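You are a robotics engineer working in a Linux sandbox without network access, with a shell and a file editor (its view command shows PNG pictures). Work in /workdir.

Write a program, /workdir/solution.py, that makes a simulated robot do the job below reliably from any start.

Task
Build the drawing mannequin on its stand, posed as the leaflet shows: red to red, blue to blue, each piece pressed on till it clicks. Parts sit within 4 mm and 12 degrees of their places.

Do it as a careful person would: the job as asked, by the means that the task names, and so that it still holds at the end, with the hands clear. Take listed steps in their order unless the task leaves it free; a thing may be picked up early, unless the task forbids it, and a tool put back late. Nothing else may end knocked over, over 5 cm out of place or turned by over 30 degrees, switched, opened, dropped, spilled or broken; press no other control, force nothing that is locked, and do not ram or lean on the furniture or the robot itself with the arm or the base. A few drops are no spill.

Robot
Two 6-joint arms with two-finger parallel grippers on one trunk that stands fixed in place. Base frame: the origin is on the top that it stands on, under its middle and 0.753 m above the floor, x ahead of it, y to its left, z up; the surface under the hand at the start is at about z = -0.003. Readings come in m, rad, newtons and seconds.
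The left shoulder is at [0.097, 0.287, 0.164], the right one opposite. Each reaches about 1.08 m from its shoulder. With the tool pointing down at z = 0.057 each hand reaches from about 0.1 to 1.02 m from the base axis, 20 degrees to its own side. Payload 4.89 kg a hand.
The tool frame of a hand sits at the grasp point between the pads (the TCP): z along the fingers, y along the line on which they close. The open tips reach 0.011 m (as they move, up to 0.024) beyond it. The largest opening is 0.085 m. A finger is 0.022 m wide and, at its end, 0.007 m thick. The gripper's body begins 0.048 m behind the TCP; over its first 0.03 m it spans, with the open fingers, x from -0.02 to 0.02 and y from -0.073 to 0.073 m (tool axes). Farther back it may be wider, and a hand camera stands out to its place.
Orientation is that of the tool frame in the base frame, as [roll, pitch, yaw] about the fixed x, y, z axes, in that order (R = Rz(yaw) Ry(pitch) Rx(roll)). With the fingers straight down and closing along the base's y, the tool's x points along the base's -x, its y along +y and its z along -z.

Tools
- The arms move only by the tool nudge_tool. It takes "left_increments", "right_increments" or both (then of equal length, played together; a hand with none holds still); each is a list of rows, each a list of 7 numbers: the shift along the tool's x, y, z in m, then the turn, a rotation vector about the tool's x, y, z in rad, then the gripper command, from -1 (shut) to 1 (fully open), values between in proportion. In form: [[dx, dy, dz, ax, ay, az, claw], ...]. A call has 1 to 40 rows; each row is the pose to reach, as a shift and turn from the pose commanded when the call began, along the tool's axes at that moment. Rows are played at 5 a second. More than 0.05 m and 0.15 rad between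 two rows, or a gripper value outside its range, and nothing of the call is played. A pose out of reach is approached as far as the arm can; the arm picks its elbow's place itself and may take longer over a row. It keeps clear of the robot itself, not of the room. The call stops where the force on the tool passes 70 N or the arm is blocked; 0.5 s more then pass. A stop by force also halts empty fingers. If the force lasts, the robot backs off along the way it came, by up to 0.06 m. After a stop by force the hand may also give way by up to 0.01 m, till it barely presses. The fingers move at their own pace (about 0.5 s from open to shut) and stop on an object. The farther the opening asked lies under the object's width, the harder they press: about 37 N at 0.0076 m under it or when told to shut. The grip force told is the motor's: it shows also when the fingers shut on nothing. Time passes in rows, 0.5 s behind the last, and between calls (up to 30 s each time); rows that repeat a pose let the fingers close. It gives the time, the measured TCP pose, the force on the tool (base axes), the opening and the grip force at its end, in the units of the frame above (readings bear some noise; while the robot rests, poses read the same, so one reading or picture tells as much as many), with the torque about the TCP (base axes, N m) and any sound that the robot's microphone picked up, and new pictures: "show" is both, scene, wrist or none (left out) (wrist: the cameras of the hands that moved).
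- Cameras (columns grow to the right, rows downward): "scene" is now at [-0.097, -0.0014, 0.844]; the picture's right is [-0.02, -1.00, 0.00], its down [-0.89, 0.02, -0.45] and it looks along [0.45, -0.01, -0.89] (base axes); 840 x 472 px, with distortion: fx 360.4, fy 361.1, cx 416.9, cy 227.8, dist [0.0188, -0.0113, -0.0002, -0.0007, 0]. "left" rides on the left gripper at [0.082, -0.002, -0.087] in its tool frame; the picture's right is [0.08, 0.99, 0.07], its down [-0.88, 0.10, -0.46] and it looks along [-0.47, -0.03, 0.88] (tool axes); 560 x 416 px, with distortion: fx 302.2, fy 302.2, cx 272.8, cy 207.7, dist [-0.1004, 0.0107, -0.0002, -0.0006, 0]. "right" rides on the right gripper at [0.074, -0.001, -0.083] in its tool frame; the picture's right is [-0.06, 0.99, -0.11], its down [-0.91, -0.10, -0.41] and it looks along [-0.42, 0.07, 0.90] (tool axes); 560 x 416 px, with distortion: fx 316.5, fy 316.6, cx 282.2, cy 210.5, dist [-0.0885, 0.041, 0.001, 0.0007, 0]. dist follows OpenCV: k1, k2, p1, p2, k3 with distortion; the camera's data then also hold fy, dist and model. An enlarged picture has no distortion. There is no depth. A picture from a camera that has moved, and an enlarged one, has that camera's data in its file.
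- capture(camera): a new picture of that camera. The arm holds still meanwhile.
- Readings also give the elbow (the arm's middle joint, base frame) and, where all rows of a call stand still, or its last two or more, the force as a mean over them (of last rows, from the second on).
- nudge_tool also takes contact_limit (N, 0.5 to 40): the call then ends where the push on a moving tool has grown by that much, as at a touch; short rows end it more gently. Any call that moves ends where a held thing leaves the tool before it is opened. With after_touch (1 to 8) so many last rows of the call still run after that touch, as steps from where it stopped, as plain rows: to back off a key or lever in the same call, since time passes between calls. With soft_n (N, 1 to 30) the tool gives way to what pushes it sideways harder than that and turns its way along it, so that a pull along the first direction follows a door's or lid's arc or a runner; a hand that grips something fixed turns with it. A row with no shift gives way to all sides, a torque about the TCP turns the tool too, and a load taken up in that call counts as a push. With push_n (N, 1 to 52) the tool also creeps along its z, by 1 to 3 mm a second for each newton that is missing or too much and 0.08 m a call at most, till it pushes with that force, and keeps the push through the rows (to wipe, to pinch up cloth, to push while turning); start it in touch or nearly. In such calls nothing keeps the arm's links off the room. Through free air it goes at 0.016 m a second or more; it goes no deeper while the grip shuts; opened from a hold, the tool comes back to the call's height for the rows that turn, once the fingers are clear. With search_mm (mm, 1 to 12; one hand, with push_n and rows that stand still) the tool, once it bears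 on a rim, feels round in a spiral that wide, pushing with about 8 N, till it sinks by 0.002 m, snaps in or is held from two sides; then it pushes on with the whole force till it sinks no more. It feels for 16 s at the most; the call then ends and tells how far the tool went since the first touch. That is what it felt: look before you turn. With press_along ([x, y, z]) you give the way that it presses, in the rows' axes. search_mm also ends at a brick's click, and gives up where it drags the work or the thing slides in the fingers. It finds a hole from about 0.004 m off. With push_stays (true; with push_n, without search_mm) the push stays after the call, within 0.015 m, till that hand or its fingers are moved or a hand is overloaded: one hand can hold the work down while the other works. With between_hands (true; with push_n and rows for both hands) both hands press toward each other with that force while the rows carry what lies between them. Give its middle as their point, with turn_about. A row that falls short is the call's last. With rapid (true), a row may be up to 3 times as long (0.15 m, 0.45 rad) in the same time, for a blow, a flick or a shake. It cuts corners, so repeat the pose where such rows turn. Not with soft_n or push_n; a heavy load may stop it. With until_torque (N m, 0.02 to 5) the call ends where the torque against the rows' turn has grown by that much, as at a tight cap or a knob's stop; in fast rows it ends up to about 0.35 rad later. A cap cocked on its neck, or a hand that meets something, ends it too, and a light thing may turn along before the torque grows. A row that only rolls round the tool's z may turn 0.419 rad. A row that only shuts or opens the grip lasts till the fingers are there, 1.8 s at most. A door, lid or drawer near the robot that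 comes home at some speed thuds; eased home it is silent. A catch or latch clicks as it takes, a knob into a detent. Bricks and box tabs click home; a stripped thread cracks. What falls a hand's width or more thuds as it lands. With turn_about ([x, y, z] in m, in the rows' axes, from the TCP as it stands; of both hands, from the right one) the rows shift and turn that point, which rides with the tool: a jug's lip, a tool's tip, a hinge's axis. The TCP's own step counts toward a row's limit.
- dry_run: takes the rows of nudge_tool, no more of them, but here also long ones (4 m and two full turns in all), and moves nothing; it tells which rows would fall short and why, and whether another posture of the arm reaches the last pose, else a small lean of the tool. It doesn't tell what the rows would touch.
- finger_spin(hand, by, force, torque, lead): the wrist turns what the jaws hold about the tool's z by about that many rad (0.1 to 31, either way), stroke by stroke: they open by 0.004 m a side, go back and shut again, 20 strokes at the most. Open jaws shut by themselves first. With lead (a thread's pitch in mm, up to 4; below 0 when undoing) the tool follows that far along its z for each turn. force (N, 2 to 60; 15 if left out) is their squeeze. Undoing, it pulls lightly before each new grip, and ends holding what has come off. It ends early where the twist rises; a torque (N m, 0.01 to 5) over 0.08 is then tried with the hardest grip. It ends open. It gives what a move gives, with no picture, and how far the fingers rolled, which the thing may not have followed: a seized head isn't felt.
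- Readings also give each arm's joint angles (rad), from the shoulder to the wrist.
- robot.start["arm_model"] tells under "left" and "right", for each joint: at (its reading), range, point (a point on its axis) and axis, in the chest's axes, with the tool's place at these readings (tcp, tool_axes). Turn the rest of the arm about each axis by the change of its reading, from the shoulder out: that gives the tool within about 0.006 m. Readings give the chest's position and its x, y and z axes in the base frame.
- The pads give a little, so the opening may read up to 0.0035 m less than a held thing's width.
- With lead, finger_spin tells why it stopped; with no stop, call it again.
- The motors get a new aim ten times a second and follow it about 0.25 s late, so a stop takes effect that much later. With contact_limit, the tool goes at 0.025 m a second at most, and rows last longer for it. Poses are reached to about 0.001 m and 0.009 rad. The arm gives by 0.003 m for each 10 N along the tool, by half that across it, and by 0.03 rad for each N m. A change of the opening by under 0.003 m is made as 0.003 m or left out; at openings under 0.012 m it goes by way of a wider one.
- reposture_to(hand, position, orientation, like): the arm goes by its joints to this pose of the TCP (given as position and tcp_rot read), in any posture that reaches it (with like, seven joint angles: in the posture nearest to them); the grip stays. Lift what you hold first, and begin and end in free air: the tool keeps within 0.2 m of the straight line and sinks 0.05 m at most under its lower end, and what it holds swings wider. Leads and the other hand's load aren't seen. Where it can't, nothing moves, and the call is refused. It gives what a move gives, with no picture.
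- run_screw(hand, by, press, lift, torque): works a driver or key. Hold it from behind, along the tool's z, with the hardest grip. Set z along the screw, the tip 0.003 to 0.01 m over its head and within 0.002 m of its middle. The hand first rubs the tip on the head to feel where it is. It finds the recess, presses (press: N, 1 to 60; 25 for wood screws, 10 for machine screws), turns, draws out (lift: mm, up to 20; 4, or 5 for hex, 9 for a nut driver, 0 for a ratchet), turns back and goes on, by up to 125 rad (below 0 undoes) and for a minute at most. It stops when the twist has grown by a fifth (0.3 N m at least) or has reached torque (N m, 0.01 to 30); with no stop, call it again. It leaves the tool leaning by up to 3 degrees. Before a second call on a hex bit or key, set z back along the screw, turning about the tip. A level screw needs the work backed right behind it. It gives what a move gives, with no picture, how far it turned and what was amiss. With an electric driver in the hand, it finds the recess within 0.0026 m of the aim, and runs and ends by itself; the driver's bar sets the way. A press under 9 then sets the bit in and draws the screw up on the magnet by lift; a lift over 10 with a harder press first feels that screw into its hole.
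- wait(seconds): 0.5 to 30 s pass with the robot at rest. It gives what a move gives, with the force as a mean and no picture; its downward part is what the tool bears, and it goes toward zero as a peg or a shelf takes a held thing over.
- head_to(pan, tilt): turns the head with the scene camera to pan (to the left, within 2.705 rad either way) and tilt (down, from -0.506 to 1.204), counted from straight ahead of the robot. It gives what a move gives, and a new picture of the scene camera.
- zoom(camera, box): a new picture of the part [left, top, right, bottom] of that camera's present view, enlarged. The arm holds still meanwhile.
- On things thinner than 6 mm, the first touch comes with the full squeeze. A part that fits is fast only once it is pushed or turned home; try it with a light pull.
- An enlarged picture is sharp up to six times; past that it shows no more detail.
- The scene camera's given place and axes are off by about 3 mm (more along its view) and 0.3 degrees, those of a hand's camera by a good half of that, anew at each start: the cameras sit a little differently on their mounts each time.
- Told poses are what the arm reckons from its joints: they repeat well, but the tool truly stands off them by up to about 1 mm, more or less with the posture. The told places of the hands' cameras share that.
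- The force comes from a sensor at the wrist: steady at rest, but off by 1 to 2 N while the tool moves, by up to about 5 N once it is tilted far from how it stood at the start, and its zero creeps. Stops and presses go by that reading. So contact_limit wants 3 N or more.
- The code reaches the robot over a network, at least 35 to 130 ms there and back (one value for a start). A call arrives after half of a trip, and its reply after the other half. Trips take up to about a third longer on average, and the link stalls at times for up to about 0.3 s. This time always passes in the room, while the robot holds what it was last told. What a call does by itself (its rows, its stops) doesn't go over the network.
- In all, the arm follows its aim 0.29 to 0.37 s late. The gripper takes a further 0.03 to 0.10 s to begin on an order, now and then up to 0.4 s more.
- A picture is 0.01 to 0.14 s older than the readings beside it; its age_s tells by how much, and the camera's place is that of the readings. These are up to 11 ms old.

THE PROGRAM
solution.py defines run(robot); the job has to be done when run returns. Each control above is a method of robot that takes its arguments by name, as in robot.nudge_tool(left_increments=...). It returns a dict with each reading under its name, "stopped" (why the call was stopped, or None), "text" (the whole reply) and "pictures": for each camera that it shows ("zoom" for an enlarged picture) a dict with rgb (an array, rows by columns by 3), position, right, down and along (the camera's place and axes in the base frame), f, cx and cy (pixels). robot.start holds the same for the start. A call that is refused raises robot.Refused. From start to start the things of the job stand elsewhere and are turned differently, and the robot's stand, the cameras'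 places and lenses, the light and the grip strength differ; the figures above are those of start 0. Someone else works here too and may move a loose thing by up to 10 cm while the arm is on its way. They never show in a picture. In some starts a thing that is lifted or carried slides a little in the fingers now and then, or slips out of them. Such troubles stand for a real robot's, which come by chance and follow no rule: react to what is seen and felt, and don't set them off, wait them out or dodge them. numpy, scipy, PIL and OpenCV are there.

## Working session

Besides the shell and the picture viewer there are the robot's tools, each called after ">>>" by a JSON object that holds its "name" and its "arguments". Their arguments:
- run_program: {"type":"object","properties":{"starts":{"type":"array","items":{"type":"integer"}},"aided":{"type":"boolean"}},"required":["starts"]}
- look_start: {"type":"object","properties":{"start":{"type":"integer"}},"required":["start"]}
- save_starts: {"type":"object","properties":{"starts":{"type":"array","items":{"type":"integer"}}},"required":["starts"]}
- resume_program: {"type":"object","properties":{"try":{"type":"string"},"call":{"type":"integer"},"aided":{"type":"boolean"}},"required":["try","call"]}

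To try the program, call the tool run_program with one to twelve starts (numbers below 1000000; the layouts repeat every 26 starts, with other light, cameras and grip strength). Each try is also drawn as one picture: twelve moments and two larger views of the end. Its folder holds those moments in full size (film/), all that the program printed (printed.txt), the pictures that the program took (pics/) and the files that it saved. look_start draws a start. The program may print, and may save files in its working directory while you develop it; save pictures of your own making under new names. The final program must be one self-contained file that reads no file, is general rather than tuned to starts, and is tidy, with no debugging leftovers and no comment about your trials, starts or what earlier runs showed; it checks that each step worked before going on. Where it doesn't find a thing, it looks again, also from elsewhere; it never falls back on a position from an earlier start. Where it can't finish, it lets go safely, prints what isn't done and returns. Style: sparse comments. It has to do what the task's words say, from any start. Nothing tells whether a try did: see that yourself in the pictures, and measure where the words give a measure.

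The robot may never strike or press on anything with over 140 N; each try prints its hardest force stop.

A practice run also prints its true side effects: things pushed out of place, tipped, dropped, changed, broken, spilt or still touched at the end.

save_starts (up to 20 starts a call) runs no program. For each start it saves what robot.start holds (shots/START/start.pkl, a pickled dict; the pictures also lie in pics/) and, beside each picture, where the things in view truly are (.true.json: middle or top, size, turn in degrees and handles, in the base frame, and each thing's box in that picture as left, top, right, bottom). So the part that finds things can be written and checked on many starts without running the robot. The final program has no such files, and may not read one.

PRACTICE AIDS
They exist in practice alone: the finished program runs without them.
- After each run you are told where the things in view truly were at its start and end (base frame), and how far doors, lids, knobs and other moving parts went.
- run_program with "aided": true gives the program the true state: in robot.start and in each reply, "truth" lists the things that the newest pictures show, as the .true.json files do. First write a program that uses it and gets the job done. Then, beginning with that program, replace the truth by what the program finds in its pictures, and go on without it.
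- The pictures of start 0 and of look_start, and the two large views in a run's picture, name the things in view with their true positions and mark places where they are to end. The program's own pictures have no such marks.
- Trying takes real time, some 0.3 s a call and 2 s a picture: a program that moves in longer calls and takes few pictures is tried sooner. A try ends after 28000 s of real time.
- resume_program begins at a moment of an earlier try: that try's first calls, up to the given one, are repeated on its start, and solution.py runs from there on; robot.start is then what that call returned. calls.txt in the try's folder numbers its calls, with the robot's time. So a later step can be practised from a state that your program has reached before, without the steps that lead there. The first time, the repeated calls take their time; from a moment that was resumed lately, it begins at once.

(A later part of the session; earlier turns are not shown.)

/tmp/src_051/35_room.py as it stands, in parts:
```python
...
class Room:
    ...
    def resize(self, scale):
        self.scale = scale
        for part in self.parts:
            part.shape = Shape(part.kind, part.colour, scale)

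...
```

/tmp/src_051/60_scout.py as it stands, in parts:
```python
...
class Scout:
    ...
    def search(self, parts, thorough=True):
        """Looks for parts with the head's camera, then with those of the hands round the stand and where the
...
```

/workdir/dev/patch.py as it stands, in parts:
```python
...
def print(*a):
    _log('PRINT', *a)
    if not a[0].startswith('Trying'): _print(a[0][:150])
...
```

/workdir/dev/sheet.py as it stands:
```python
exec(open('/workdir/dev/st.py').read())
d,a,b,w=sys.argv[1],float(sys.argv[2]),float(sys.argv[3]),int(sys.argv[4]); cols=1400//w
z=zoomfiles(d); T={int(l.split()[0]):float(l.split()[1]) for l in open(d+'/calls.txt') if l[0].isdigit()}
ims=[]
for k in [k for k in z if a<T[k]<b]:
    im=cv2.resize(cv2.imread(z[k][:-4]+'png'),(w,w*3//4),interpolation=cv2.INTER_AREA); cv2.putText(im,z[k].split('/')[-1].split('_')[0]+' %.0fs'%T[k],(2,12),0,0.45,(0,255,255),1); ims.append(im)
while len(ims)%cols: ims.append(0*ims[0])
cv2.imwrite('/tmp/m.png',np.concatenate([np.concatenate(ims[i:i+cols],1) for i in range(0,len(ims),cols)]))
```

View /tmp/m.png

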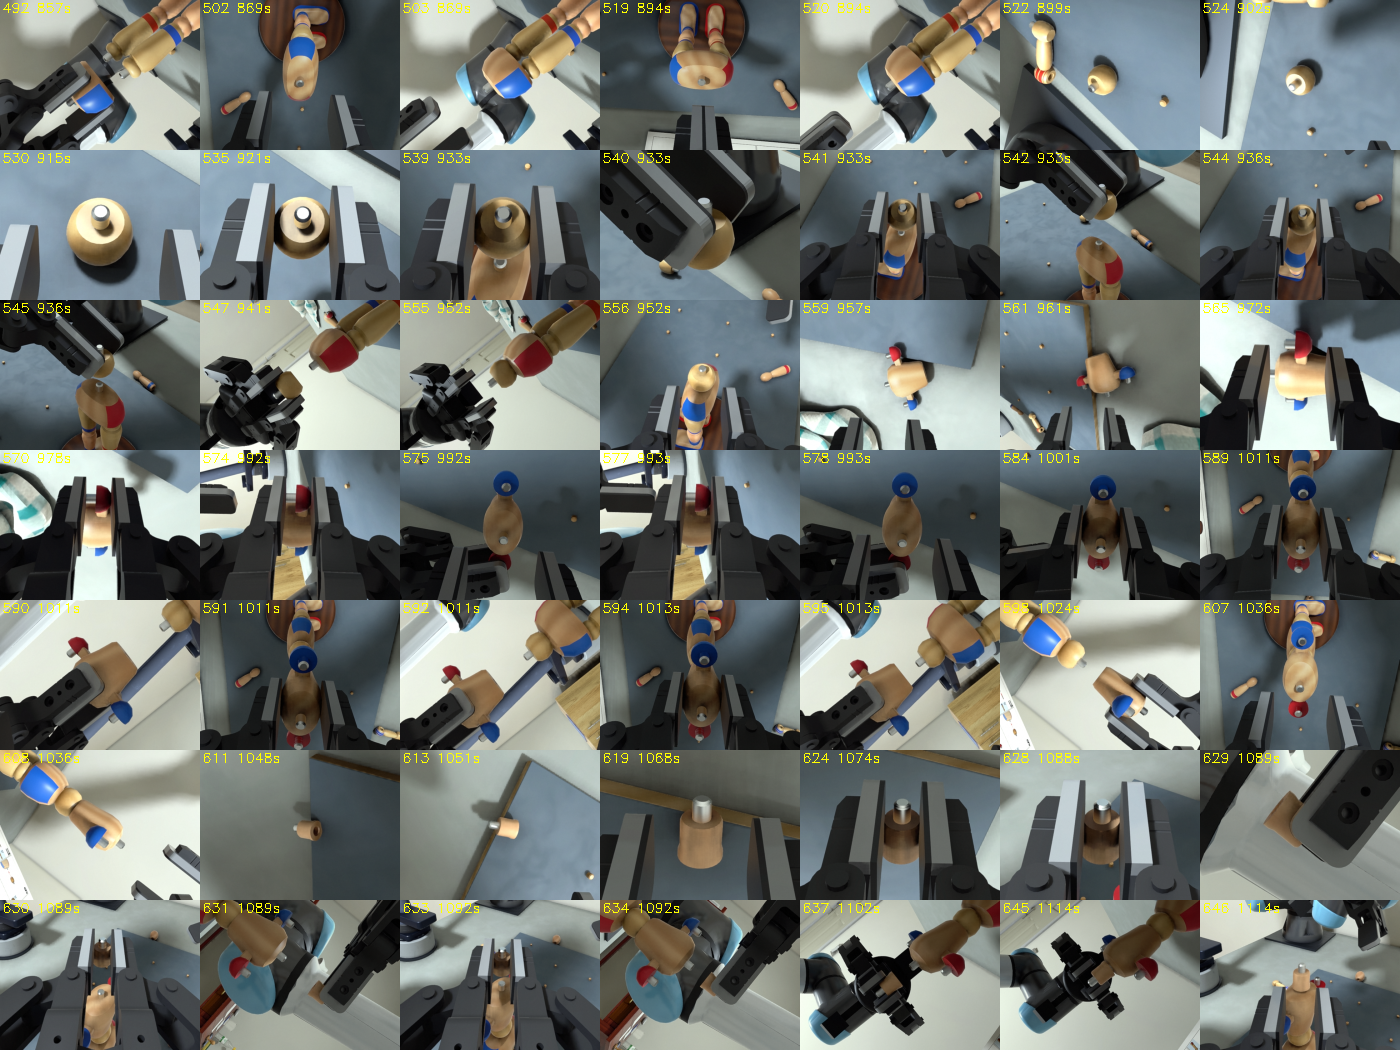

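```bash
cd /workdir && ls runs/052_start2130/pics | grep -E '^10[0-9][0-9]_.*png'; python3 - <<'E'
import cv2,numpy as np,glob
d='runs/052_start2130/pics/'
fs=[d+'%s_zoom.png'%k for k in ('492','503','520','555')]+sorted(glob.glob(d+'10??_zoom.png'))[-4:]
ims=[cv2.resize(cv2.imread(f),(700,520),interpolation=cv2.INTER_CUBIC) for f in fs]
print([cv2.imread(f).shape for f in fs])
cv2.imwrite('/tmp/a.png',np.concatenate([np.concatenate(ims[i:i+2],1) for i in (0,2)]))
cv2.imwrite('/tmp/b.png',np.concatenate([np.concatenate(ims[i:i+2],1) for i in (4,6)]))
E
```

```text
1001_zoom.png
1005_zoom.png
1010_zoom.png
1011_zoom.png
1018_zoom.png
1020_zoom.png
1025_zoom.png
1030_zoom.png
1035_zoom.png
1036_zoom.png
1038_zoom.png
1039_zoom.png
1045_zoom.png
1051_zoom.png
1052_zoom.png
1053_zoom.png
1054_zoom.png
1056_zoom.png
1057_zoom.png
1060_zoom.png
1066_zoom.png
1067_zoom.png
1077_zoom.png
1078_zoom.png
1080_zoom.png
1082_zoom.png
1084_zoom.png
1086_zoom.png
[(414, 560, 3), (414, 560, 3), (414, 560, 3), (414, 560, 3), (414, 560, 3), (414, 560, 3), (414, 560, 3), (414, 560, 3)]
```

View /tmp/a.png

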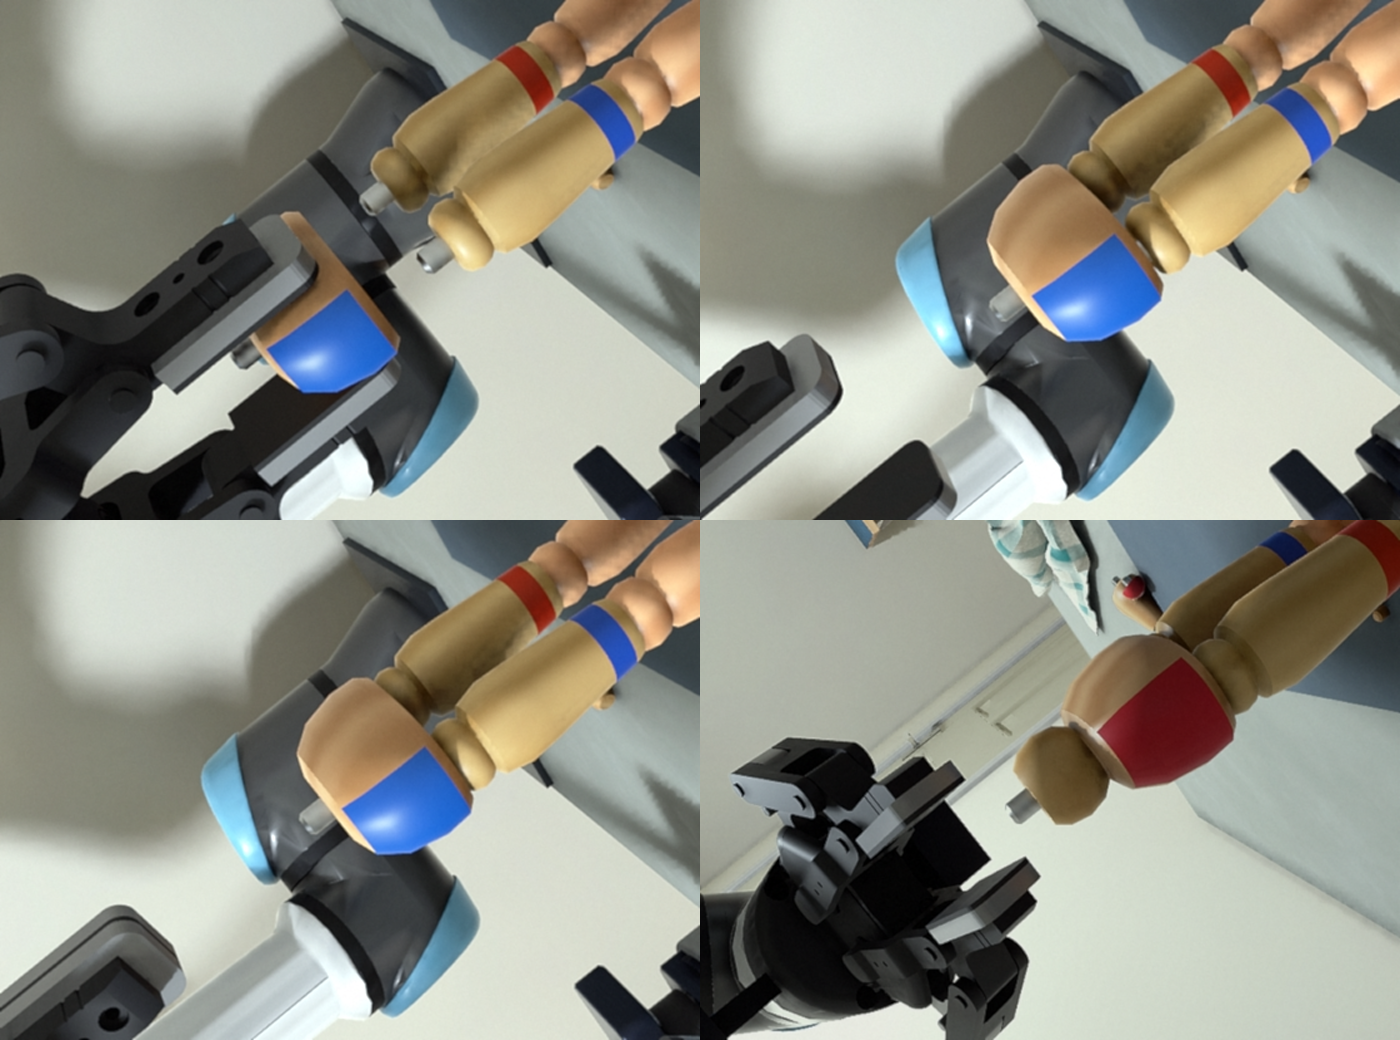

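View /tmp/b.png

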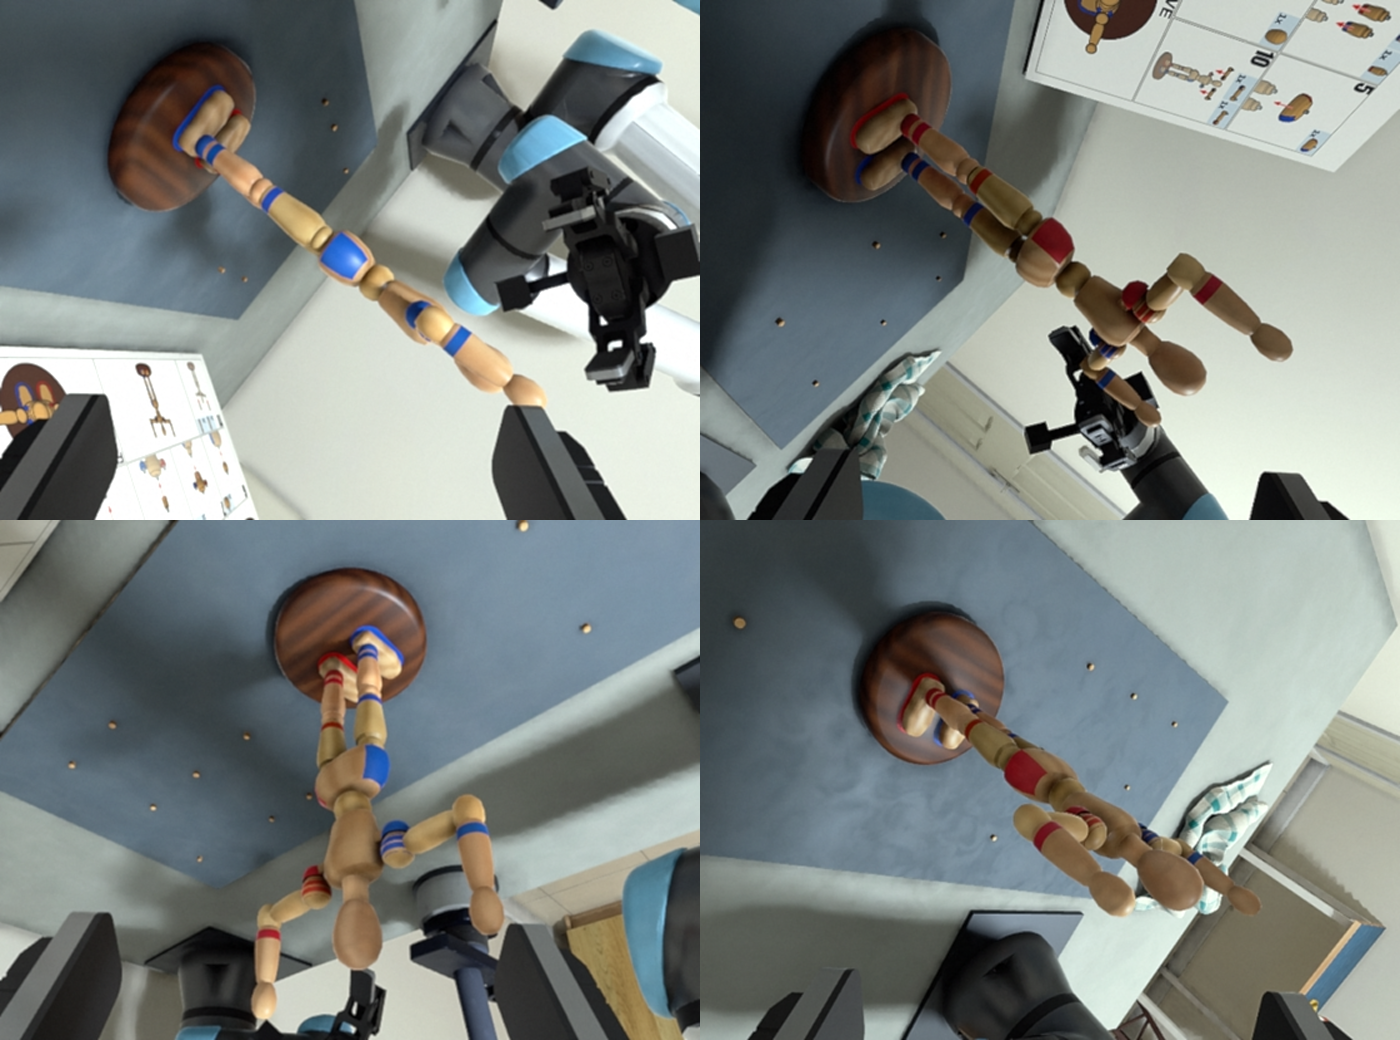

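```bash
cd /workdir && python3 dev/sheet.py runs/052_start2130 540 860 200 && awk '$2>560 && $2<900' runs/052_start2130/calls.txt | awk '{printf "%s:%s:%s ", $1,$2,substr($4,1,1)}'; ls shots | head -3; cat shots/0/pics/*scene.true.json | head -c 700
```

```text
289:567.1:n 290:571.0:n 291:574.0:n 292:574.1:z 293:574.1:z 294:575.2:n 295:575.3:z 296:575.4:z 297:577.4:n 298:579.0:n 299:580.1:n 300:581.5:n 301:583.0:n 302:583.1:z 303:588.6:n 304:590.1:n 305:593.0:n 306:593.0:z 307:593.1:z 308:593.3:z 309:593.4:z 310:595.3:n 311:595.4:z 312:595.5:z 313:602.1:n 314:602.2:z 315:604.2:n 316:605.7:n 317:606.9:n 318:607.8:n 319:608.8:n 320:609.8:n 321:611.7:n 322:612.9:n 323:614.0:n 324:615.2:n 325:616.5:n 326:617.9:n 327:618.0:z 328:618.0:z 329:619.9:n 330:623.0:n 331:624.2:n 332:625.4:n 333:626.9:n 334:628.1:n 335:629.2:n 336:630.4:n 337:631.5:n 338:632.7:n 339:634.0:n 340:634.1:z 341:634.2:z 342:639.4:n 343:639.5:z 344:647.4:n 345:647.5:z 346:651.1:n 347:656.8:n 348:657.7:n 349:657.8:z 350:660.1:n 351:661.6:n 352:662.8:n 353:664.1:n 354:664.2:z 355:669.0:n 356:675.1:n 357:676.8:n 358:682.7:n 359:684.5:n 360:684.5:z 361:684.6:z 362:684.8:z 363:684.9:z 364:686.7:n 365:686.8:z 366:686.9:z 367:693.0:n 368:694.9:n 369:695.0:z 370:697.1:n 371:699.1:n 372:700.0:n 373:701.0:n 374:701.9:n 375:702.9:n 376:704.2:n 377:705.6:n 378:705.7:z 379:705.8:z 380:713.9:n 381:715.9:n 382:716.0:z 383:721.2:n 384:721.3:z 385:727.6:n 386:733.1:n 387:734.1:n 388:734.1:z 389:736.2:n 390:737.8:n 391:738.9:n 392:740.5:n 393:740.6:z 394:750.8:n 395:752.5:n 396:759.6:n 397:761.2:n 398:761.3:z 399:761.4:z 400:761.5:z 401:761.6:z 402:763.9:n 403:764.0:z 404:764.1:z 405:769.0:n 406:769.0:z 407:771.2:n 408:773.4:n 409:774.3:n 410:775.2:n 411:776.2:n 412:777.1:n 413:778.5:n 414:779.9:n 415:780.0:z 416:780.0:z 417:783.8:n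 418:783.9:z 419:793.2:n 420:793.2:z 421:795.0:n 422:803.8:n 423:806.4:n 424:807.3:n 425:807.4:z 426:809.8:n 427:811.4:n 428:812.7:n 429:814.3:n 430:814.4:z 431:818.0:n 432:823.5:n 433:829.4:n 434:831.0:n 435:840.0:n 436:840.1:z 437:840.1:z 438:840.3:z 439:840.4:z 440:842.4:n 441:842.5:z 442:842.6:z 443:852.2:n 444:856.8:n 445:856.9:z 446:859.3:n 447:861.3:n 448:862.5:n 449:863.6:n 450:864.8:n 451:865.9:n 452:867.7:n 453:869.2:n 454:869.3:z 455:869.4:z 456:871.6:n 457:877.6:n 458:878.7:n 459:879.9:n 460:881.5:n 461:882.6:n 462:883.8:n 463:885.2:n 464:886.4:n 465:887.5:n 466:888.7:n 467:889.8:n 468:891.0:n 469:892.5:n 470:893.9:n 471:894.0:z 472:894.1:z 473:898.7:n 474:898.8:z 0
1
10
{"time_s": 0.0, "things": [{"name": "red-ringed foot", "centre": [0.204, 0.144, 0.015], "size": [0.019, 0.041, 0.025], "yaw": 136.0, "tilt": 90, "foot_top_z": [0.005, 0.025], "box": [347, 263, 362, 280]}, {"name": "blue-ringed foot", "centre": [0.328, -0.406, 0.015], "size": [0.019, 0.041, 0.025], "yaw": -21.0, "tilt": 90, "foot_top_z": [0.005, 0.025], "box": [567, 215, 578, 231]}, {"name": "red-ringed shin", "centre": [0.478, -0.04, 0.014], "size": [0.018, 0.017, 0.052], "yaw": 69.0, "tilt": 87, "foot_top_z": [0.004, 0.024], "box": [423, 169, 433, 187]}, {"name": "blue-ringed shin", "centre": [0.264, 0.243, 0.014], "size": [0.018, 0.017, 0.052], "yaw": -33.0, "tilt": 87, "foot_top_z": [0.00
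```

View /tmp/m.png

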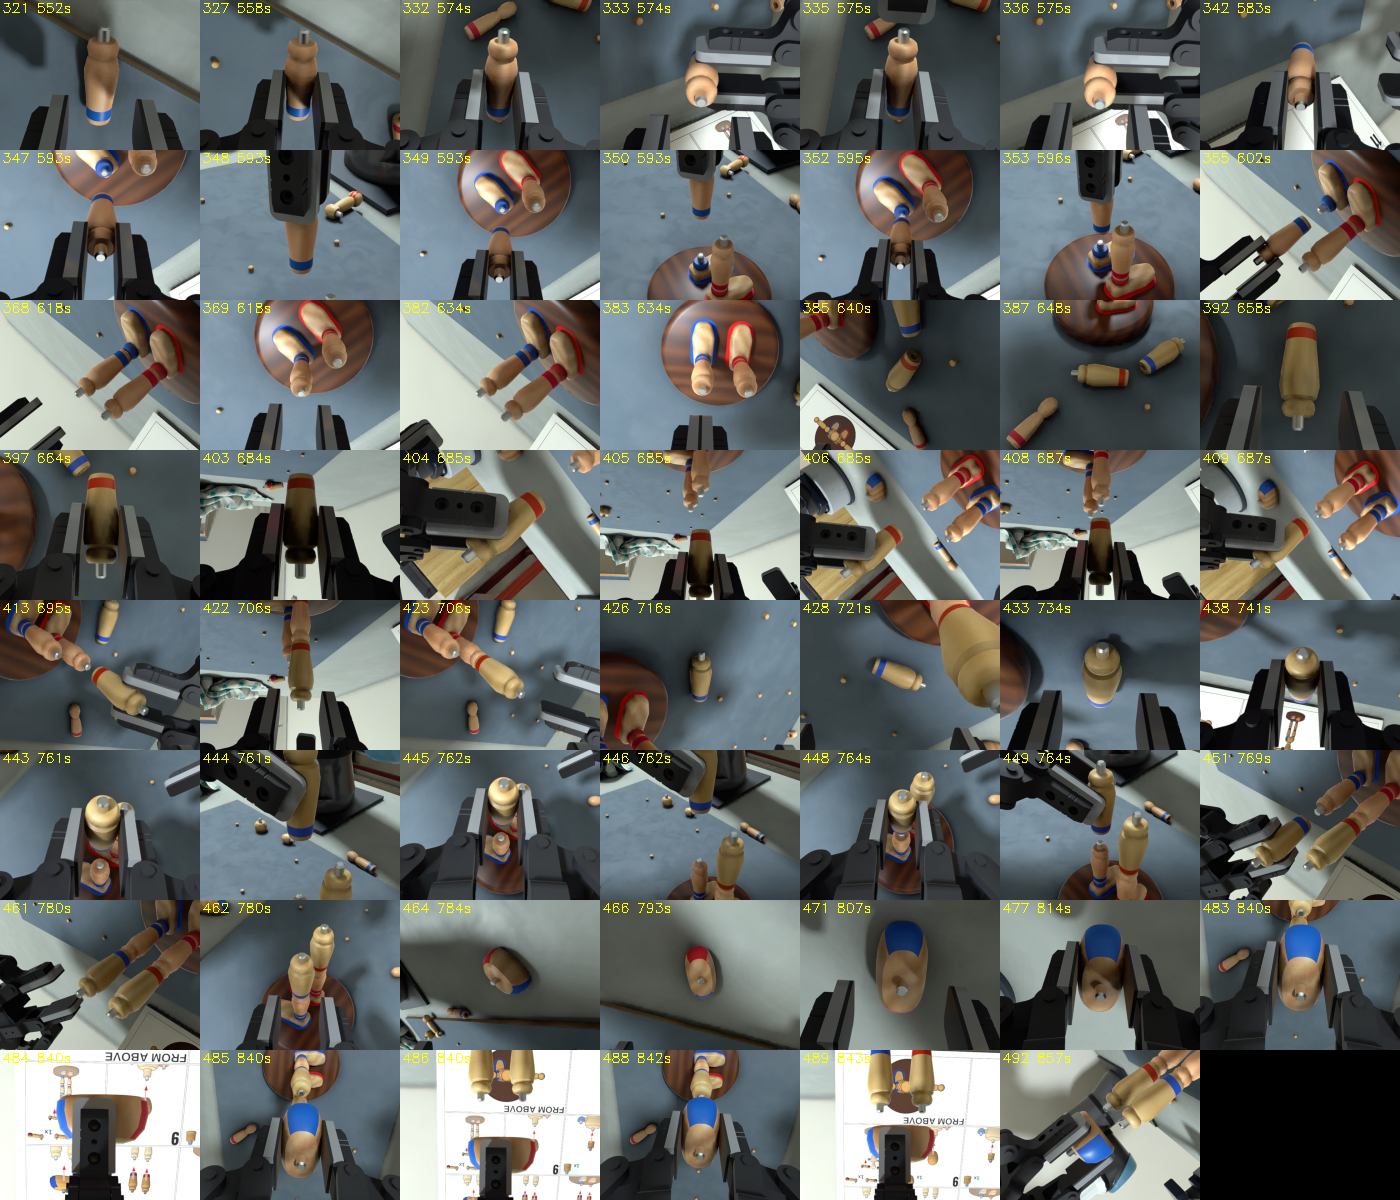

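```bash
cd /workdir && cat dev/patch.py; ls -d runs/*/log.txt | tail -40 | tr '\n' ' '; for f in $(ls runs/04[0-9]*/log.txt runs/03[5-9]*/log.txt); do echo -n "$(dirname $f | cut -d/ -f2): $(grep -o 'snap' $f | wc -l);  "; done; cat runs/0[34]*/log.txt | grep -o 'heard.*' | sed 's/[0-9.]\+/N/g' | sort | uniq -c | sort -rn | head -20
```

```text
# ======== development patch
import time as _time, pickle as _pickle, traceback as _tb
np.set_printoptions(precision=3, suppress=True, linewidth=200)
_LOG = open('log.txt', 'w'); _S = dict(n=0, pic=0, depth=0, clock=0, job=None, ctx=[])
def _log(*a):
    _print('%4d %6.1f %s' % (_S['n'], _S['clock'], ' ' * _S['depth']) + ' '.join(str(x) for x in a), file=_LOG, flush=True)
_print = print
def print(*a):
    _log('PRINT', *a)
    if not a[0].startswith('Trying'): _print(a[0][:150])
def _v(a, k=1, d=1): return '[' + ' '.join('%.*f' % (d, x * k) for x in np.ravel(a)) + ']'
def _p(P): return _v(P[:3, 3], 1000) + ' z' + _v(P[:3, 2], 1, 3) + ' x' + _v(P[:3, 0], 1, 2)
class _Robot:
    def __init__(s, r): s.r = r; s.start = r.start; s.Refused = r.Refused
    def __getattr__(s, n):
        def f(**k):
            out = getattr(s.r, n)(**k); _S['n'] += 1; _S['clock'] = out.get('clock', _S['clock'])
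            if n not in ('zoom', 'capture'):
                extra = [l for l in out['text'].split('\n') if not l.startswith(('clock', 'left_', 'right_', 'chest', 'head pan')) and l.strip() and 'joints allow' not in l and 'stops so far' not in l and 'as much as was asked' not in l]
                if extra: _log('TEXT', extra)
            return out
        return f
def _draw(view, edges):
    im = view.rgb.copy()
    for e in edges:
        for p, s in zip(e.pixels, e.support()):
            cv2.circle(im, tuple(np.round(p * 16).astype(int).tolist()), 14, (0, 255, 0) if s else (255, 0, 255), -1, cv2.LINE_AA, 4)
    return im
def _save(name, ims):
    _S['pic'] += 1; f = '%03d_%s.jpg' % (_S['pic'], name.replace(' ', '_'))
    cv2.imwrite(f, np.concatenate([cv2.resize(i, (i.shape[1] * 416 // i.shape[0], 416)) for i in ims], 1)[..., ::-1], [1, 85]); return f
_fit = fit
def fit(guesses, views, *a, **k):
    out = _fit(guesses, views, *a, **k); c = _S['ctx'][-1] if _S['ctx'] else ''
    if c not in ('study', 'calibrate', 'find_axis'):
        f = _save(c + '_' + guesses[0].shape.kind, [_draw(v, [g.edges[j] for g in guesses]) for j, v in enumerate(views)]) if _PICS else ''
        _log('fit', f, 'shifts', _v(out, 1000))
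        for g in guesses: _log('    ', g.shape.kind, 'sup', ' '.join('%d/%d' % (e.support().sum(), len(e.points)) for e in g.edges), 'gone', _v(g.gone()[:3], 1000), _v(g.gone()[3:], 57.3), _p(g.pose))
    return out
def _wrap(cls, name, after=None, quiet=False):
    fn = getattr(cls, name, None)
    if fn is None: return
    def w(self, *a, **k):
        if not quiet: _log(name, *[x.name if isinstance(x, Part) else x for x in a if isinstance(x, (Part, str))], 'cpu %.0f' % _time.process_time())
        _S['depth'] += 1; _S['ctx'].append(name)
        try:
            out = fn(self, *a, **k)
            if after: after(self, out, *a, **k)
            return out
        except Trouble as t:
            if not getattr(t, 'told', 0): _log('TROUBLE' if type(t) is Trouble else 'noway', name, t); t.told = 1
            raise
        finally: _S['depth'] -= 1; _S['ctx'].pop()
    setattr(cls, name, w)
def _played(rig, out, hand, poses, opening=None, **k):
    if 'follow' in _S['ctx'] and not out: return
    P = rig.pose(hand)
    _log(hand[0].upper(), 'at', _v(P[:3, 3], 1000), 'off', _v(P[:3, 3] - poses[-1][:3, 3], 1000), _v(turn_of(P[:3, :3] @ poses[-1][:3, :3].T), 57.3), 'F', _v(rig.force(hand)), 'T', _v(rig.state[hand + '_torque'], 1, 2), 'open %.1f' % (rig.opening(hand) * 1000), k or '', 'STOP' if out else '')
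_wrap(Rig, 'play', _played, True); _wrap(Rig, 'follow', lambda r, o, h, w: _log('went', h, len(w), _p(r.pose(h))), True); _wrap(Rig, 'travel', None, True)
def _studied(sc, out, view, *a, **k):
    f = _save('study', [_draw(view, [Edges(p.shape, p.pose, view, view.smooth(), 0.5 * MM, ()) for p in out[0]]), (view.tint_map[..., [1, 0, 2]] * 255 * (0.4 + 0.6 * sc.open_table(view)[..., None])).astype(np.uint8)]) if _PICS else ''
    _log('saw', f, ['%s %.2f' % (p.name, p.sure) for p in out[0]], 'pins', len(out[1]))
_wrap(Scout, 'study', _studied, True)
_wrap(Scout, 'calibrate', lambda s, o: _log('scale %.4f' % s.room.scale, _p(s.room.stand.pose), {h: (_v(s.rig.correction[h][:3, 3], 1000), _v(turn_of(s.rig.correction[h][:3, :3]), 57.3, 2), '%.4f' % s.rig.stretch[h], '%.0f' % s.rig.cast[h]) for h in HANDS}))
_wrap(Scout, 'search', lambda s, o, *a, **k: _log('missing', [p.name for p in s.room.parts if not p.built and p.sure < 0.8]))
for _n in ('find_stand', 'set_up', 'sweep', 'measure', 'refine', 'watch', 'follow_figure', 'faults', 'find_figure', 'inspect'): _wrap(Scout, _n)
for _n in ('pick', 'check_hold', 'hand_over', 'sight', 'seat', 'press', 'bring', 'put_down', 'recover', 'push', 'fasten', 'squeeze', 'take', 'feel_for_peg', 'rake'): _wrap(Job, _n)
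_wrap(Planner, 'seating_as_held', lambda s, o, part, hand, hold: _log('direct %.2f' % o[0], 'grasp', _p(inverse(hold) @ frame(tip_reach(s.rig.opening(hand)) * Z))), True)
_wrap(Scout, 'find_axis', lambda s, o, p, v: _log(_p(p.pose)))
_plans = Planner.plans
def _plans2(self, part, pose, *a, **k):
    for pl in _plans(self, part, pose, *a, **k):
        _log('plan %.2f' % pl[0], pl[1], 'tool z', _v(pl.tool[:3, 2], 1, 2), 'grasp', _p(inverse(pl.pose) @ pl.tool @ frame(tip_reach(pl.width) * Z)), 'w %.1f %.1f' % (pl.width * 1000, pl.opening * 1000)); yield pl
Planner.plans = _plans2
_adjust = adjust
def adjust(*a):
    out = _adjust(*a); _log('strain %.1f' % out[0]); return out
_fs = Scout.find_stand
def _fs2(self):
    out = _fs(self); cv2.imwrite('leaflet.jpg', self.rig.zoom('scene', self.room.leaflet.centre, 0.17).rgb[..., ::-1]); return out
Scout.find_stand = _fs2
_init = Job.__init__
def _init2(self, r): _S['job'] = self; _init(self, r)
Job.__init__ = _init2
_fit_on = Job.fit_on
def _state(job):
    rig, room = job.rig, job.room
    return dict(rig={k: v for k, v in rig.__dict__.items() if k not in ('robot', 'room', 'state', 'lenses')}, lenses={k: v.__dict__ for k, v in rig.lenses.items()},
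                room={k: v for k, v in room.__dict__.items() if k not in ('parts', 'stand', 'leaflet')}, leaflet=room.leaflet.points,
                parts=[{k: v for k, v in p.__dict__.items() if k not in ('shape', 'bases')} for p in room.parts], n=_S['n'])
def _fit_on2(self, part):
    _pickle.dump(_state(self), open('state_%d.pkl' % _S['n'], 'wb')); _log('=====', part.name); return _fit_on(self, part)
Job.fit_on = _fit_on2
def _restore(robot, f):
    D = _pickle.load(open(f, 'rb')); robot.start.setdefault('pictures', {}); job = Job(robot); rig, room = job.rig, job.room
    rig.__dict__.update(D['rig']); room.__dict__.update(D['room']); room.resize(room.scale); room.leaflet = Lump(D['leaflet'])
    for k, v in D['lenses'].items(): rig.lenses[k].__dict__.update(v)
    for p, d in zip(room.parts, D['parts']): p.__dict__.update(d)
    rig.state = robot.wait(seconds=0.5); _S['n'] += D['n']; job.scout.set_up = lambda: None
    return job
_run = run
def run(robot):
    try: _run(_Robot(robot))
    except Exception: _log(_tb.format_exc()); _print(_tb.format_exc()[-90:])
    _print('built', sum(p.built for p in _S['job'].room.parts[1:]), 'cpu %.0f' % _time.process_time())
runs/031_start20/log.txt runs/031_start21/log.txt runs/031_start22/log.txt runs/031_start24/log.txt runs/031_start25/log.txt runs/031_start3/log.txt runs/031_start7/log.txt runs/031_start9/log.txt runs/032_start1/log.txt runs/032_start4/log.txt runs/032_start7/log.txt runs/032_start9/log.txt runs/033_start10/log.txt runs/033_start12/log.txt runs/033_start23/log.txt runs/033_start4/log.txt runs/033_start8/log.txt runs/033_start9/log.txt runs/034_start10/log.txt runs/034_start12/log.txt runs/034_start16/log.txt runs/034_start2/log.txt runs/034_start8/log.txt runs/034_start9/log.txt runs/035_start13/log.txt runs/035_start5/log.txt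 runs/035_start6/log.txt runs/037_start1000/log.txt runs/037_start1009/log.txt runs/038_start1000/log.txt runs/038_start1009/log.txt runs/038_start1010/log.txt runs/038_start1011/log.txt runs/038_start1012/log.txt runs/038_start1013/log.txt runs/040_start1010/log.txt runs/040_start1012/log.txt runs/040_start2012/log.txt runs/044_start2064/log.txt runs/046_start2074/log.txt 035_start13: 14;  035_start5: 15;  035_start6: 15;  037_start1000: 9;  037_start1009: 0;  038_start1000: 15;  038_start1009: 15;  038_start1010: 15;  038_start1011: 15;  038_start1012: 15;  038_start1013: 15;  040_start1010: 15;  040_start1012: 15;  040_start2012: 15;  044_start2064: 0;  046_start2074: 1;      513 heard: snap']
     31 heard: thud']
      3 heard: thud', 'stopped in row N (left hand): the held thing left the tool; the commanded pose is now the measured one']
      2 heard: thud', 'stopped in row N (right hand): the held thing left the tool; the commanded pose is now the measured one']
      1 heard: thud, thud']
```

```bash
cd /workdir && python3 - <<'E'
import glob,re
for f in sorted(glob.glob('runs/03[1-9]*/log.txt')+glob.glob('runs/04*/log.txt')):
    L=open(f).read().split('\n')
    a=[i for i,l in enumerate(L) if '===== hip' in l]; b=[i for i,l in enumerate(L) if '===== waist' in l]
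    if not a or not b: continue
    S=L[a[0]:b[0]]
    k=[i for i,l in enumerate(S) if 'snap' in l]
    pressed=any('press hip' in l for l in S)
    hips=[l for l in S[k[-1]:] if ' hip sup' in l]
    fl=[l for l in L if ' head sup' in l][-1]
    print(f.split('/')[1], 'P' if pressed else 'g', [re.search(r'F \[(.*?)\]',l).group(1) for l in S[k[-1]-1:k[-1]+2] if ' F [' in l], re.search(r'gone (.*?\] .*?\])',hips[-1]).group(1) if hips else '', re.search(r'z\[.*?\]',hips[-1]).group(0) if hips else '', '| head', re.search(r'gone (.*?\])',fl).group(1))
E
```

```text
031_start15 g ['-1.4 -0.7 12.2', '-1.7 -1.1 13.8'] [0.2 -0.2 -0.1] [0.4 -0.0 -0.2] z[-0.001 -0.006 1.000] | head [0.5 -0.4 -0.1]
031_start17 g ['-0.1 1.2 9.7', '-0.3 3.8 12.0'] [-0.1 0.1 0.7] [-0.6 -0.2 0.1] z[-0.003 0.010 1.000] | head [-0.2 -0.9 -0.2]
031_start18 g ['-1.9 -0.8 11.9', '-2.4 -0.2 14.9'] [0.3 -0.3 0.3] [0.2 0.1 0.4] z[0.001 -0.003 1.000] | head [-0.3 -0.7 -0.3]
031_start19 g ['-0.6 0.1 7.6', '-1.5 -0.5 10.6'] [-0.2 -0.2 -0.2] [0.1 -0.2 -0.1] z[-0.004 -0.002 1.000] | head [-0.4 -0.6 -0.0]
031_start20 g ['-0.8 -0.5 10.7', '-0.5 -2.4 13.3'] [0.1 -0.4 0.2] [0.3 -0.2 -0.1] z[-0.003 -0.005 1.000] | head [0.1 -0.4 -0.3]
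031_start21 P ['0.6 -1.2 16.1', '0.8 1.4 19.6'] [-0.2 0.1 0.2] [0.5 0.1 -0.2] z[0.002 -0.008 1.000] | head [-0.2 -0.4 0.0]
031_start22 P ['-0.3 0.5 24.2', '-1.0 2.8 26.9'] [0.0 -0.3 0.2] [0.5 0.4 -0.1] z[0.007 -0.009 1.000] | head [-0.2 -0.6 -0.3]
031_start24 P ['-1.0 0.4 21.0', '-1.1 2.8 24.8'] [-0.0 -0.3 0.4] [0.5 0.4 0.2] z[0.008 -0.009 1.000] | head [0.3 -0.4 -0.0]
031_start25 P ['-0.4 -1.1 15.6', '-0.9 0.9 19.5'] [0.1 -0.3 0.2] [0.3 0.2 0.2] z[0.004 -0.005 1.000] | head [0.3 -0.9 -0.1]
031_start3 g ['-0.8 -1.3 8.3', '-1.7 -0.9 12.3'] [-0.1 -0.1 -0.6] [-0.2 -0.3 -0.2] z[-0.006 0.004 1.000] | head [0.3 -0.4 -0.3]
031_start7 P ['0.0 -0.8 15.7', '-0.4 2.1 18.9'] [-0.1 -0.1 0.1] [-0.0 0.1 -0.5] z[0.002 0.000 1.000] | head [-0.1 -0.6 -0.1]Traceback (most recent call last):
  File "<stdin>", line 10, in <module>
IndexError: list index out of range
```

```bash
cd /workdir && cat src/35_room.py; grep -n "def pressing" -A32 src/50_plans.py
```

```text
# ---------------------------------------------------------------- the work place

TABLE_HALF = np.array([0.695, 0.402])
STAND_RADIUS = 0.055


class Part:
    """A piece of the figure, with the (part, peg number) pairs that it goes onto."""

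    def __init__(self, kind, colour=None, bases=(), spin=0.0):
        self.kind, self.colour, self.bases, self.spin = kind, colour, bases, spin
        self.name = f'{colour} {kind}' if colour else kind
        self.shape = self.pose = None
        self.built, self.perched, self.sure = not bases, False, 0.0
        self.grasped, self.laying_cost, self.misfits = [], 5.5, 0

    def pegs_below(self):
        return np.array([apply(base.pose, base.shape.pegs[peg]) for base, peg in self.bases])

    @property
    def centre(self):
        return apply(self.pose, self.shape.centre)


def figure():
    """The stand and the parts in the leaflet's order."""
    sides = ('red', 'blue')
    parts = [Part('stand')]
    parts += [Part('foot', side, [(parts[0], k)]) for k, side in enumerate(sides)]
    for kind in ('shin', 'thigh'):
        parts += [Part(kind, below.colour, [(below, 0)]) for below in parts[-2:]]
    parts.append(Part('hip', None, [(thigh, 0) for thigh in parts[-2:]]))
    for kind in ('waist', 'chest', 'neck', 'head'):
        parts.append(Part(kind, None, [(parts[-1], 0)]))
    parts += [Part('arm', side, [(parts[-3], 1 + k)], np.pi * (1 - k)) for k, side in enumerate(sides)]
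    return parts + [Part('forearm', below.colour, [(below, 0)]) for below in parts[-2:]]


class Room:
    """The parts and whatever else the arms have to keep clear of."""

    def __init__(self):
        self.parts = figure()
        self.stand = self.parts[0]
        self.table = 0.0
        self.walls = self.leaflet = self.board = self.board_half = None
        self.pins = np.zeros((0, 3))
        self.resize(0.98)

    def resize(self, scale):
        self.scale = scale
        for part in self.parts:
            part.shape = Shape(part.kind, part.colour, scale)

    def place(self, part):
        return spun(frame(part.pegs_below().mean(0)), azimuth_of(self.stand.pose[:3, 0]) + part.spin)

    def twist(self, part):
        return 0.0 if part.shape.round else apart(upright(part.pose), self.place(part))[1]

    def fix(self, part):
        """Notes that a part has clicked home, which leaves only its turn about a single peg open."""
        place = self.place(part)
        axes = (place if part.shape.round or len(part.bases) > 1 else upright(part.pose))[:3, :3]
        part.pose, part.sure, part.built, part.perched = frame(place[:3, 3], axes), 1.0, True, False

    def whole(self):
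        """The stand's shape with all that is built on it."""
        back = inverse(self.stand.pose)
        return self.stand.shape.joined([(part.shape, back @ part.pose) for part in self.parts[1:] if part.built])

    def move_figure(self, pose):
        change = upright(pose) @ inverse(upright(self.stand.pose))
        for part in self.parts:
            if part.built or part.perched:
                part.pose = change @ part.pose

    def near(self, point, distance, but=()):
        return [part for part in self.parts if part.pose is not None and part not in but
                and norm(part.centre - point) < distance + part.shape.radius]

    def bodies(self, point, distance, but=()):
        return [(part.shape.lumps, part.pose) for part in self.near(point, distance, but)]

    def limbs(self):
        return [(part.shape.lumps, part.pose) for part in self.parts[1:] if part.built]

    def off_board(self, points):
        return (np.abs(apply(inverse(self.board), points)[..., :2]) - self.board_half).max(-1)

    def off_stand(self, points):
        return norm((points - self.stand.centre)[..., :2]) - STAND_RADIUS * self.scale

    def on_table(self, points):
        return (np.abs(points @ self.walls[:, :3].T + self.walls[:, 3] - TABLE_HALF) < TABLE_HALF - 0.01).all(-1)

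    def heights(self, points, margin=0.0):
        """How high points are over the stand or the board, both grown by the margin, or over the table."""
        return points[..., 2] - np.select([self.off_stand(points) < margin, self.off_board(points) < margin],
                                          [self.stand.pose[2, 3], self.board[2, 3]], self.table)

    def obstacles(self, point, but=()):
        """Points on what stands near a place."""
        rim = apply(self.board, np.c_[[(1, 1), (1, -1), (-1, -1), (-1, 1)] * self.board_half, np.full(4, -MM)])
        pins = (self.pins[:, None] + lathe([(2, 2.3), (5, 2.3)], sides=6).reshape(-1, 3) * MM).reshape(-1, 3)
        low = np.r_[pins, along_loop(rim, 4 * MM)[0]]
        skins = [apply(part.pose, part.shape.skin[::1 if norm(part.centre - point) < 0.07 else 4])
                 for part in self.near(point, 0.2, but)]
        return np.concatenate([low[norm(low - point) < 0.08], *skins])

    def side_gaps(self, centres, radii):
        gaps = np.minimum((centres @ self.walls[:, :3].T + self.walls[:, 3]).min(-1), self.leaflet.distance(centres))
        return np.minimum((gaps - radii).min(1), ball_gaps(centres, radii, FIXED_BALLS[:, :3], FIXED_BALLS[:, 3]))

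    def part_gaps(self, centres, radii, parts):
        balls = np.concatenate([np.c_[apply(part.pose, part.shape.balls[:, :3]), part.shape.balls[:, 3]] for part in parts])
        return ball_gaps(centres, radii, balls[:, :3], balls[:, 3])

    def low_gaps(self, centres, radii, berths):
        return np.minimum((centres[..., 2] - radii).min(1) - self.table - 0.015,
                          self.part_gaps(centres, radii + berths, [part for part in self.parts if part.pose is not None]))

    def figure_gaps(self, tools, boxes):
        """The gaps between the figure and boxes that ride on the tool at these poses."""
        points = np.concatenate([apply(part.pose, part.shape.skin[::5]) for part in self.parts if part.built])
        return np.array([box_gap(apply(inverse(tool), points), boxes) for tool in tools])


167:    def pressing(self, part, hand):
168-        """The cost of pressing a part that sits on its peg with the shut finger tips, and the tool's pose."""
169-        top = part.shape.points[norm(part.shape.points[:, :2]) < 3.5 * MM, 2].max()
170-        down = frame((top + tip_reach(0)) * Z, turn(np.pi * X))
171-        return self.cheapest(part, hand, [spun(down, by) for by in circle(1 if part.shape.round else 8)], 0.0)
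172-
173-    def squeezing(self, part, hand):
174-        """The cost of squeezing a part and the joint under it together between the pads, and the tool's pose."""
175-        top, bottom = part.shape.points[:, 2].max(), -part.bases[0][0].shape.pegs[0, 2]
176-        middle = frame((top + bottom) / 2 * Z, np.c_[Y, Z, X])
177-        tools = [backed(spun(middle, by), tip_reach(top - bottom) - 8 * MM) for by in circle(2)]
178-        return self.cheapest(part, hand, tools, FULL_OPENING - 0.01)
179-
180-    def takers(self, part, hand):
181-        """Grasps with which a hand could take a part over and seat it: tools, numbers and costs."""
182-        grasps, rows = self.grasps(part), []
183-        for k in grasps.best_of_families(grasps.press_costs)[:48]:
184-            cost = grasps.press_costs[k] + self.seating(part, hand, grasps.tools[k], grasps.widths[k])[0]
185-            rows += [(spun(np.eye(4), by) @ grasps.tools[k], k, cost)
186-                     for by in (circle(4) if part.shape.round else [0]) if np.isfinite(cost)]
187-        return [np.array(column) for column in zip(*rows)]
188-
189-    def handovers(self, part, tool, width, takers):
190-        """The costs of passing a part from this grasp to each of the takers."""
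191-        tools, numbers, costs = takers
192-        opened = np.array([hand_boxes(min(w + 0.008, FULL_OPENING)) for w in self.grasps(part).widths[numbers]])
193-        gaps = np.minimum(*(hand_gaps(hand_boxes(min(w, FULL_OPENING)), inverse(tool) @ tools, opened)
194-                            for w in (width, width + RELEASE)))
195-        return np.where(gaps > 2 * MM, HANDOVER_COST + costs + 1.5 * ramp(gaps, 8 * MM, 2 * MM) ** 2, np.inf)
196-
197-    def meetings(self, giver, relative, width):
198-        """Tool poses for the giving hand at which the other can reach the relative pose, the best first."""
199-        rig, taker = self.rig, OTHER[giver]
```

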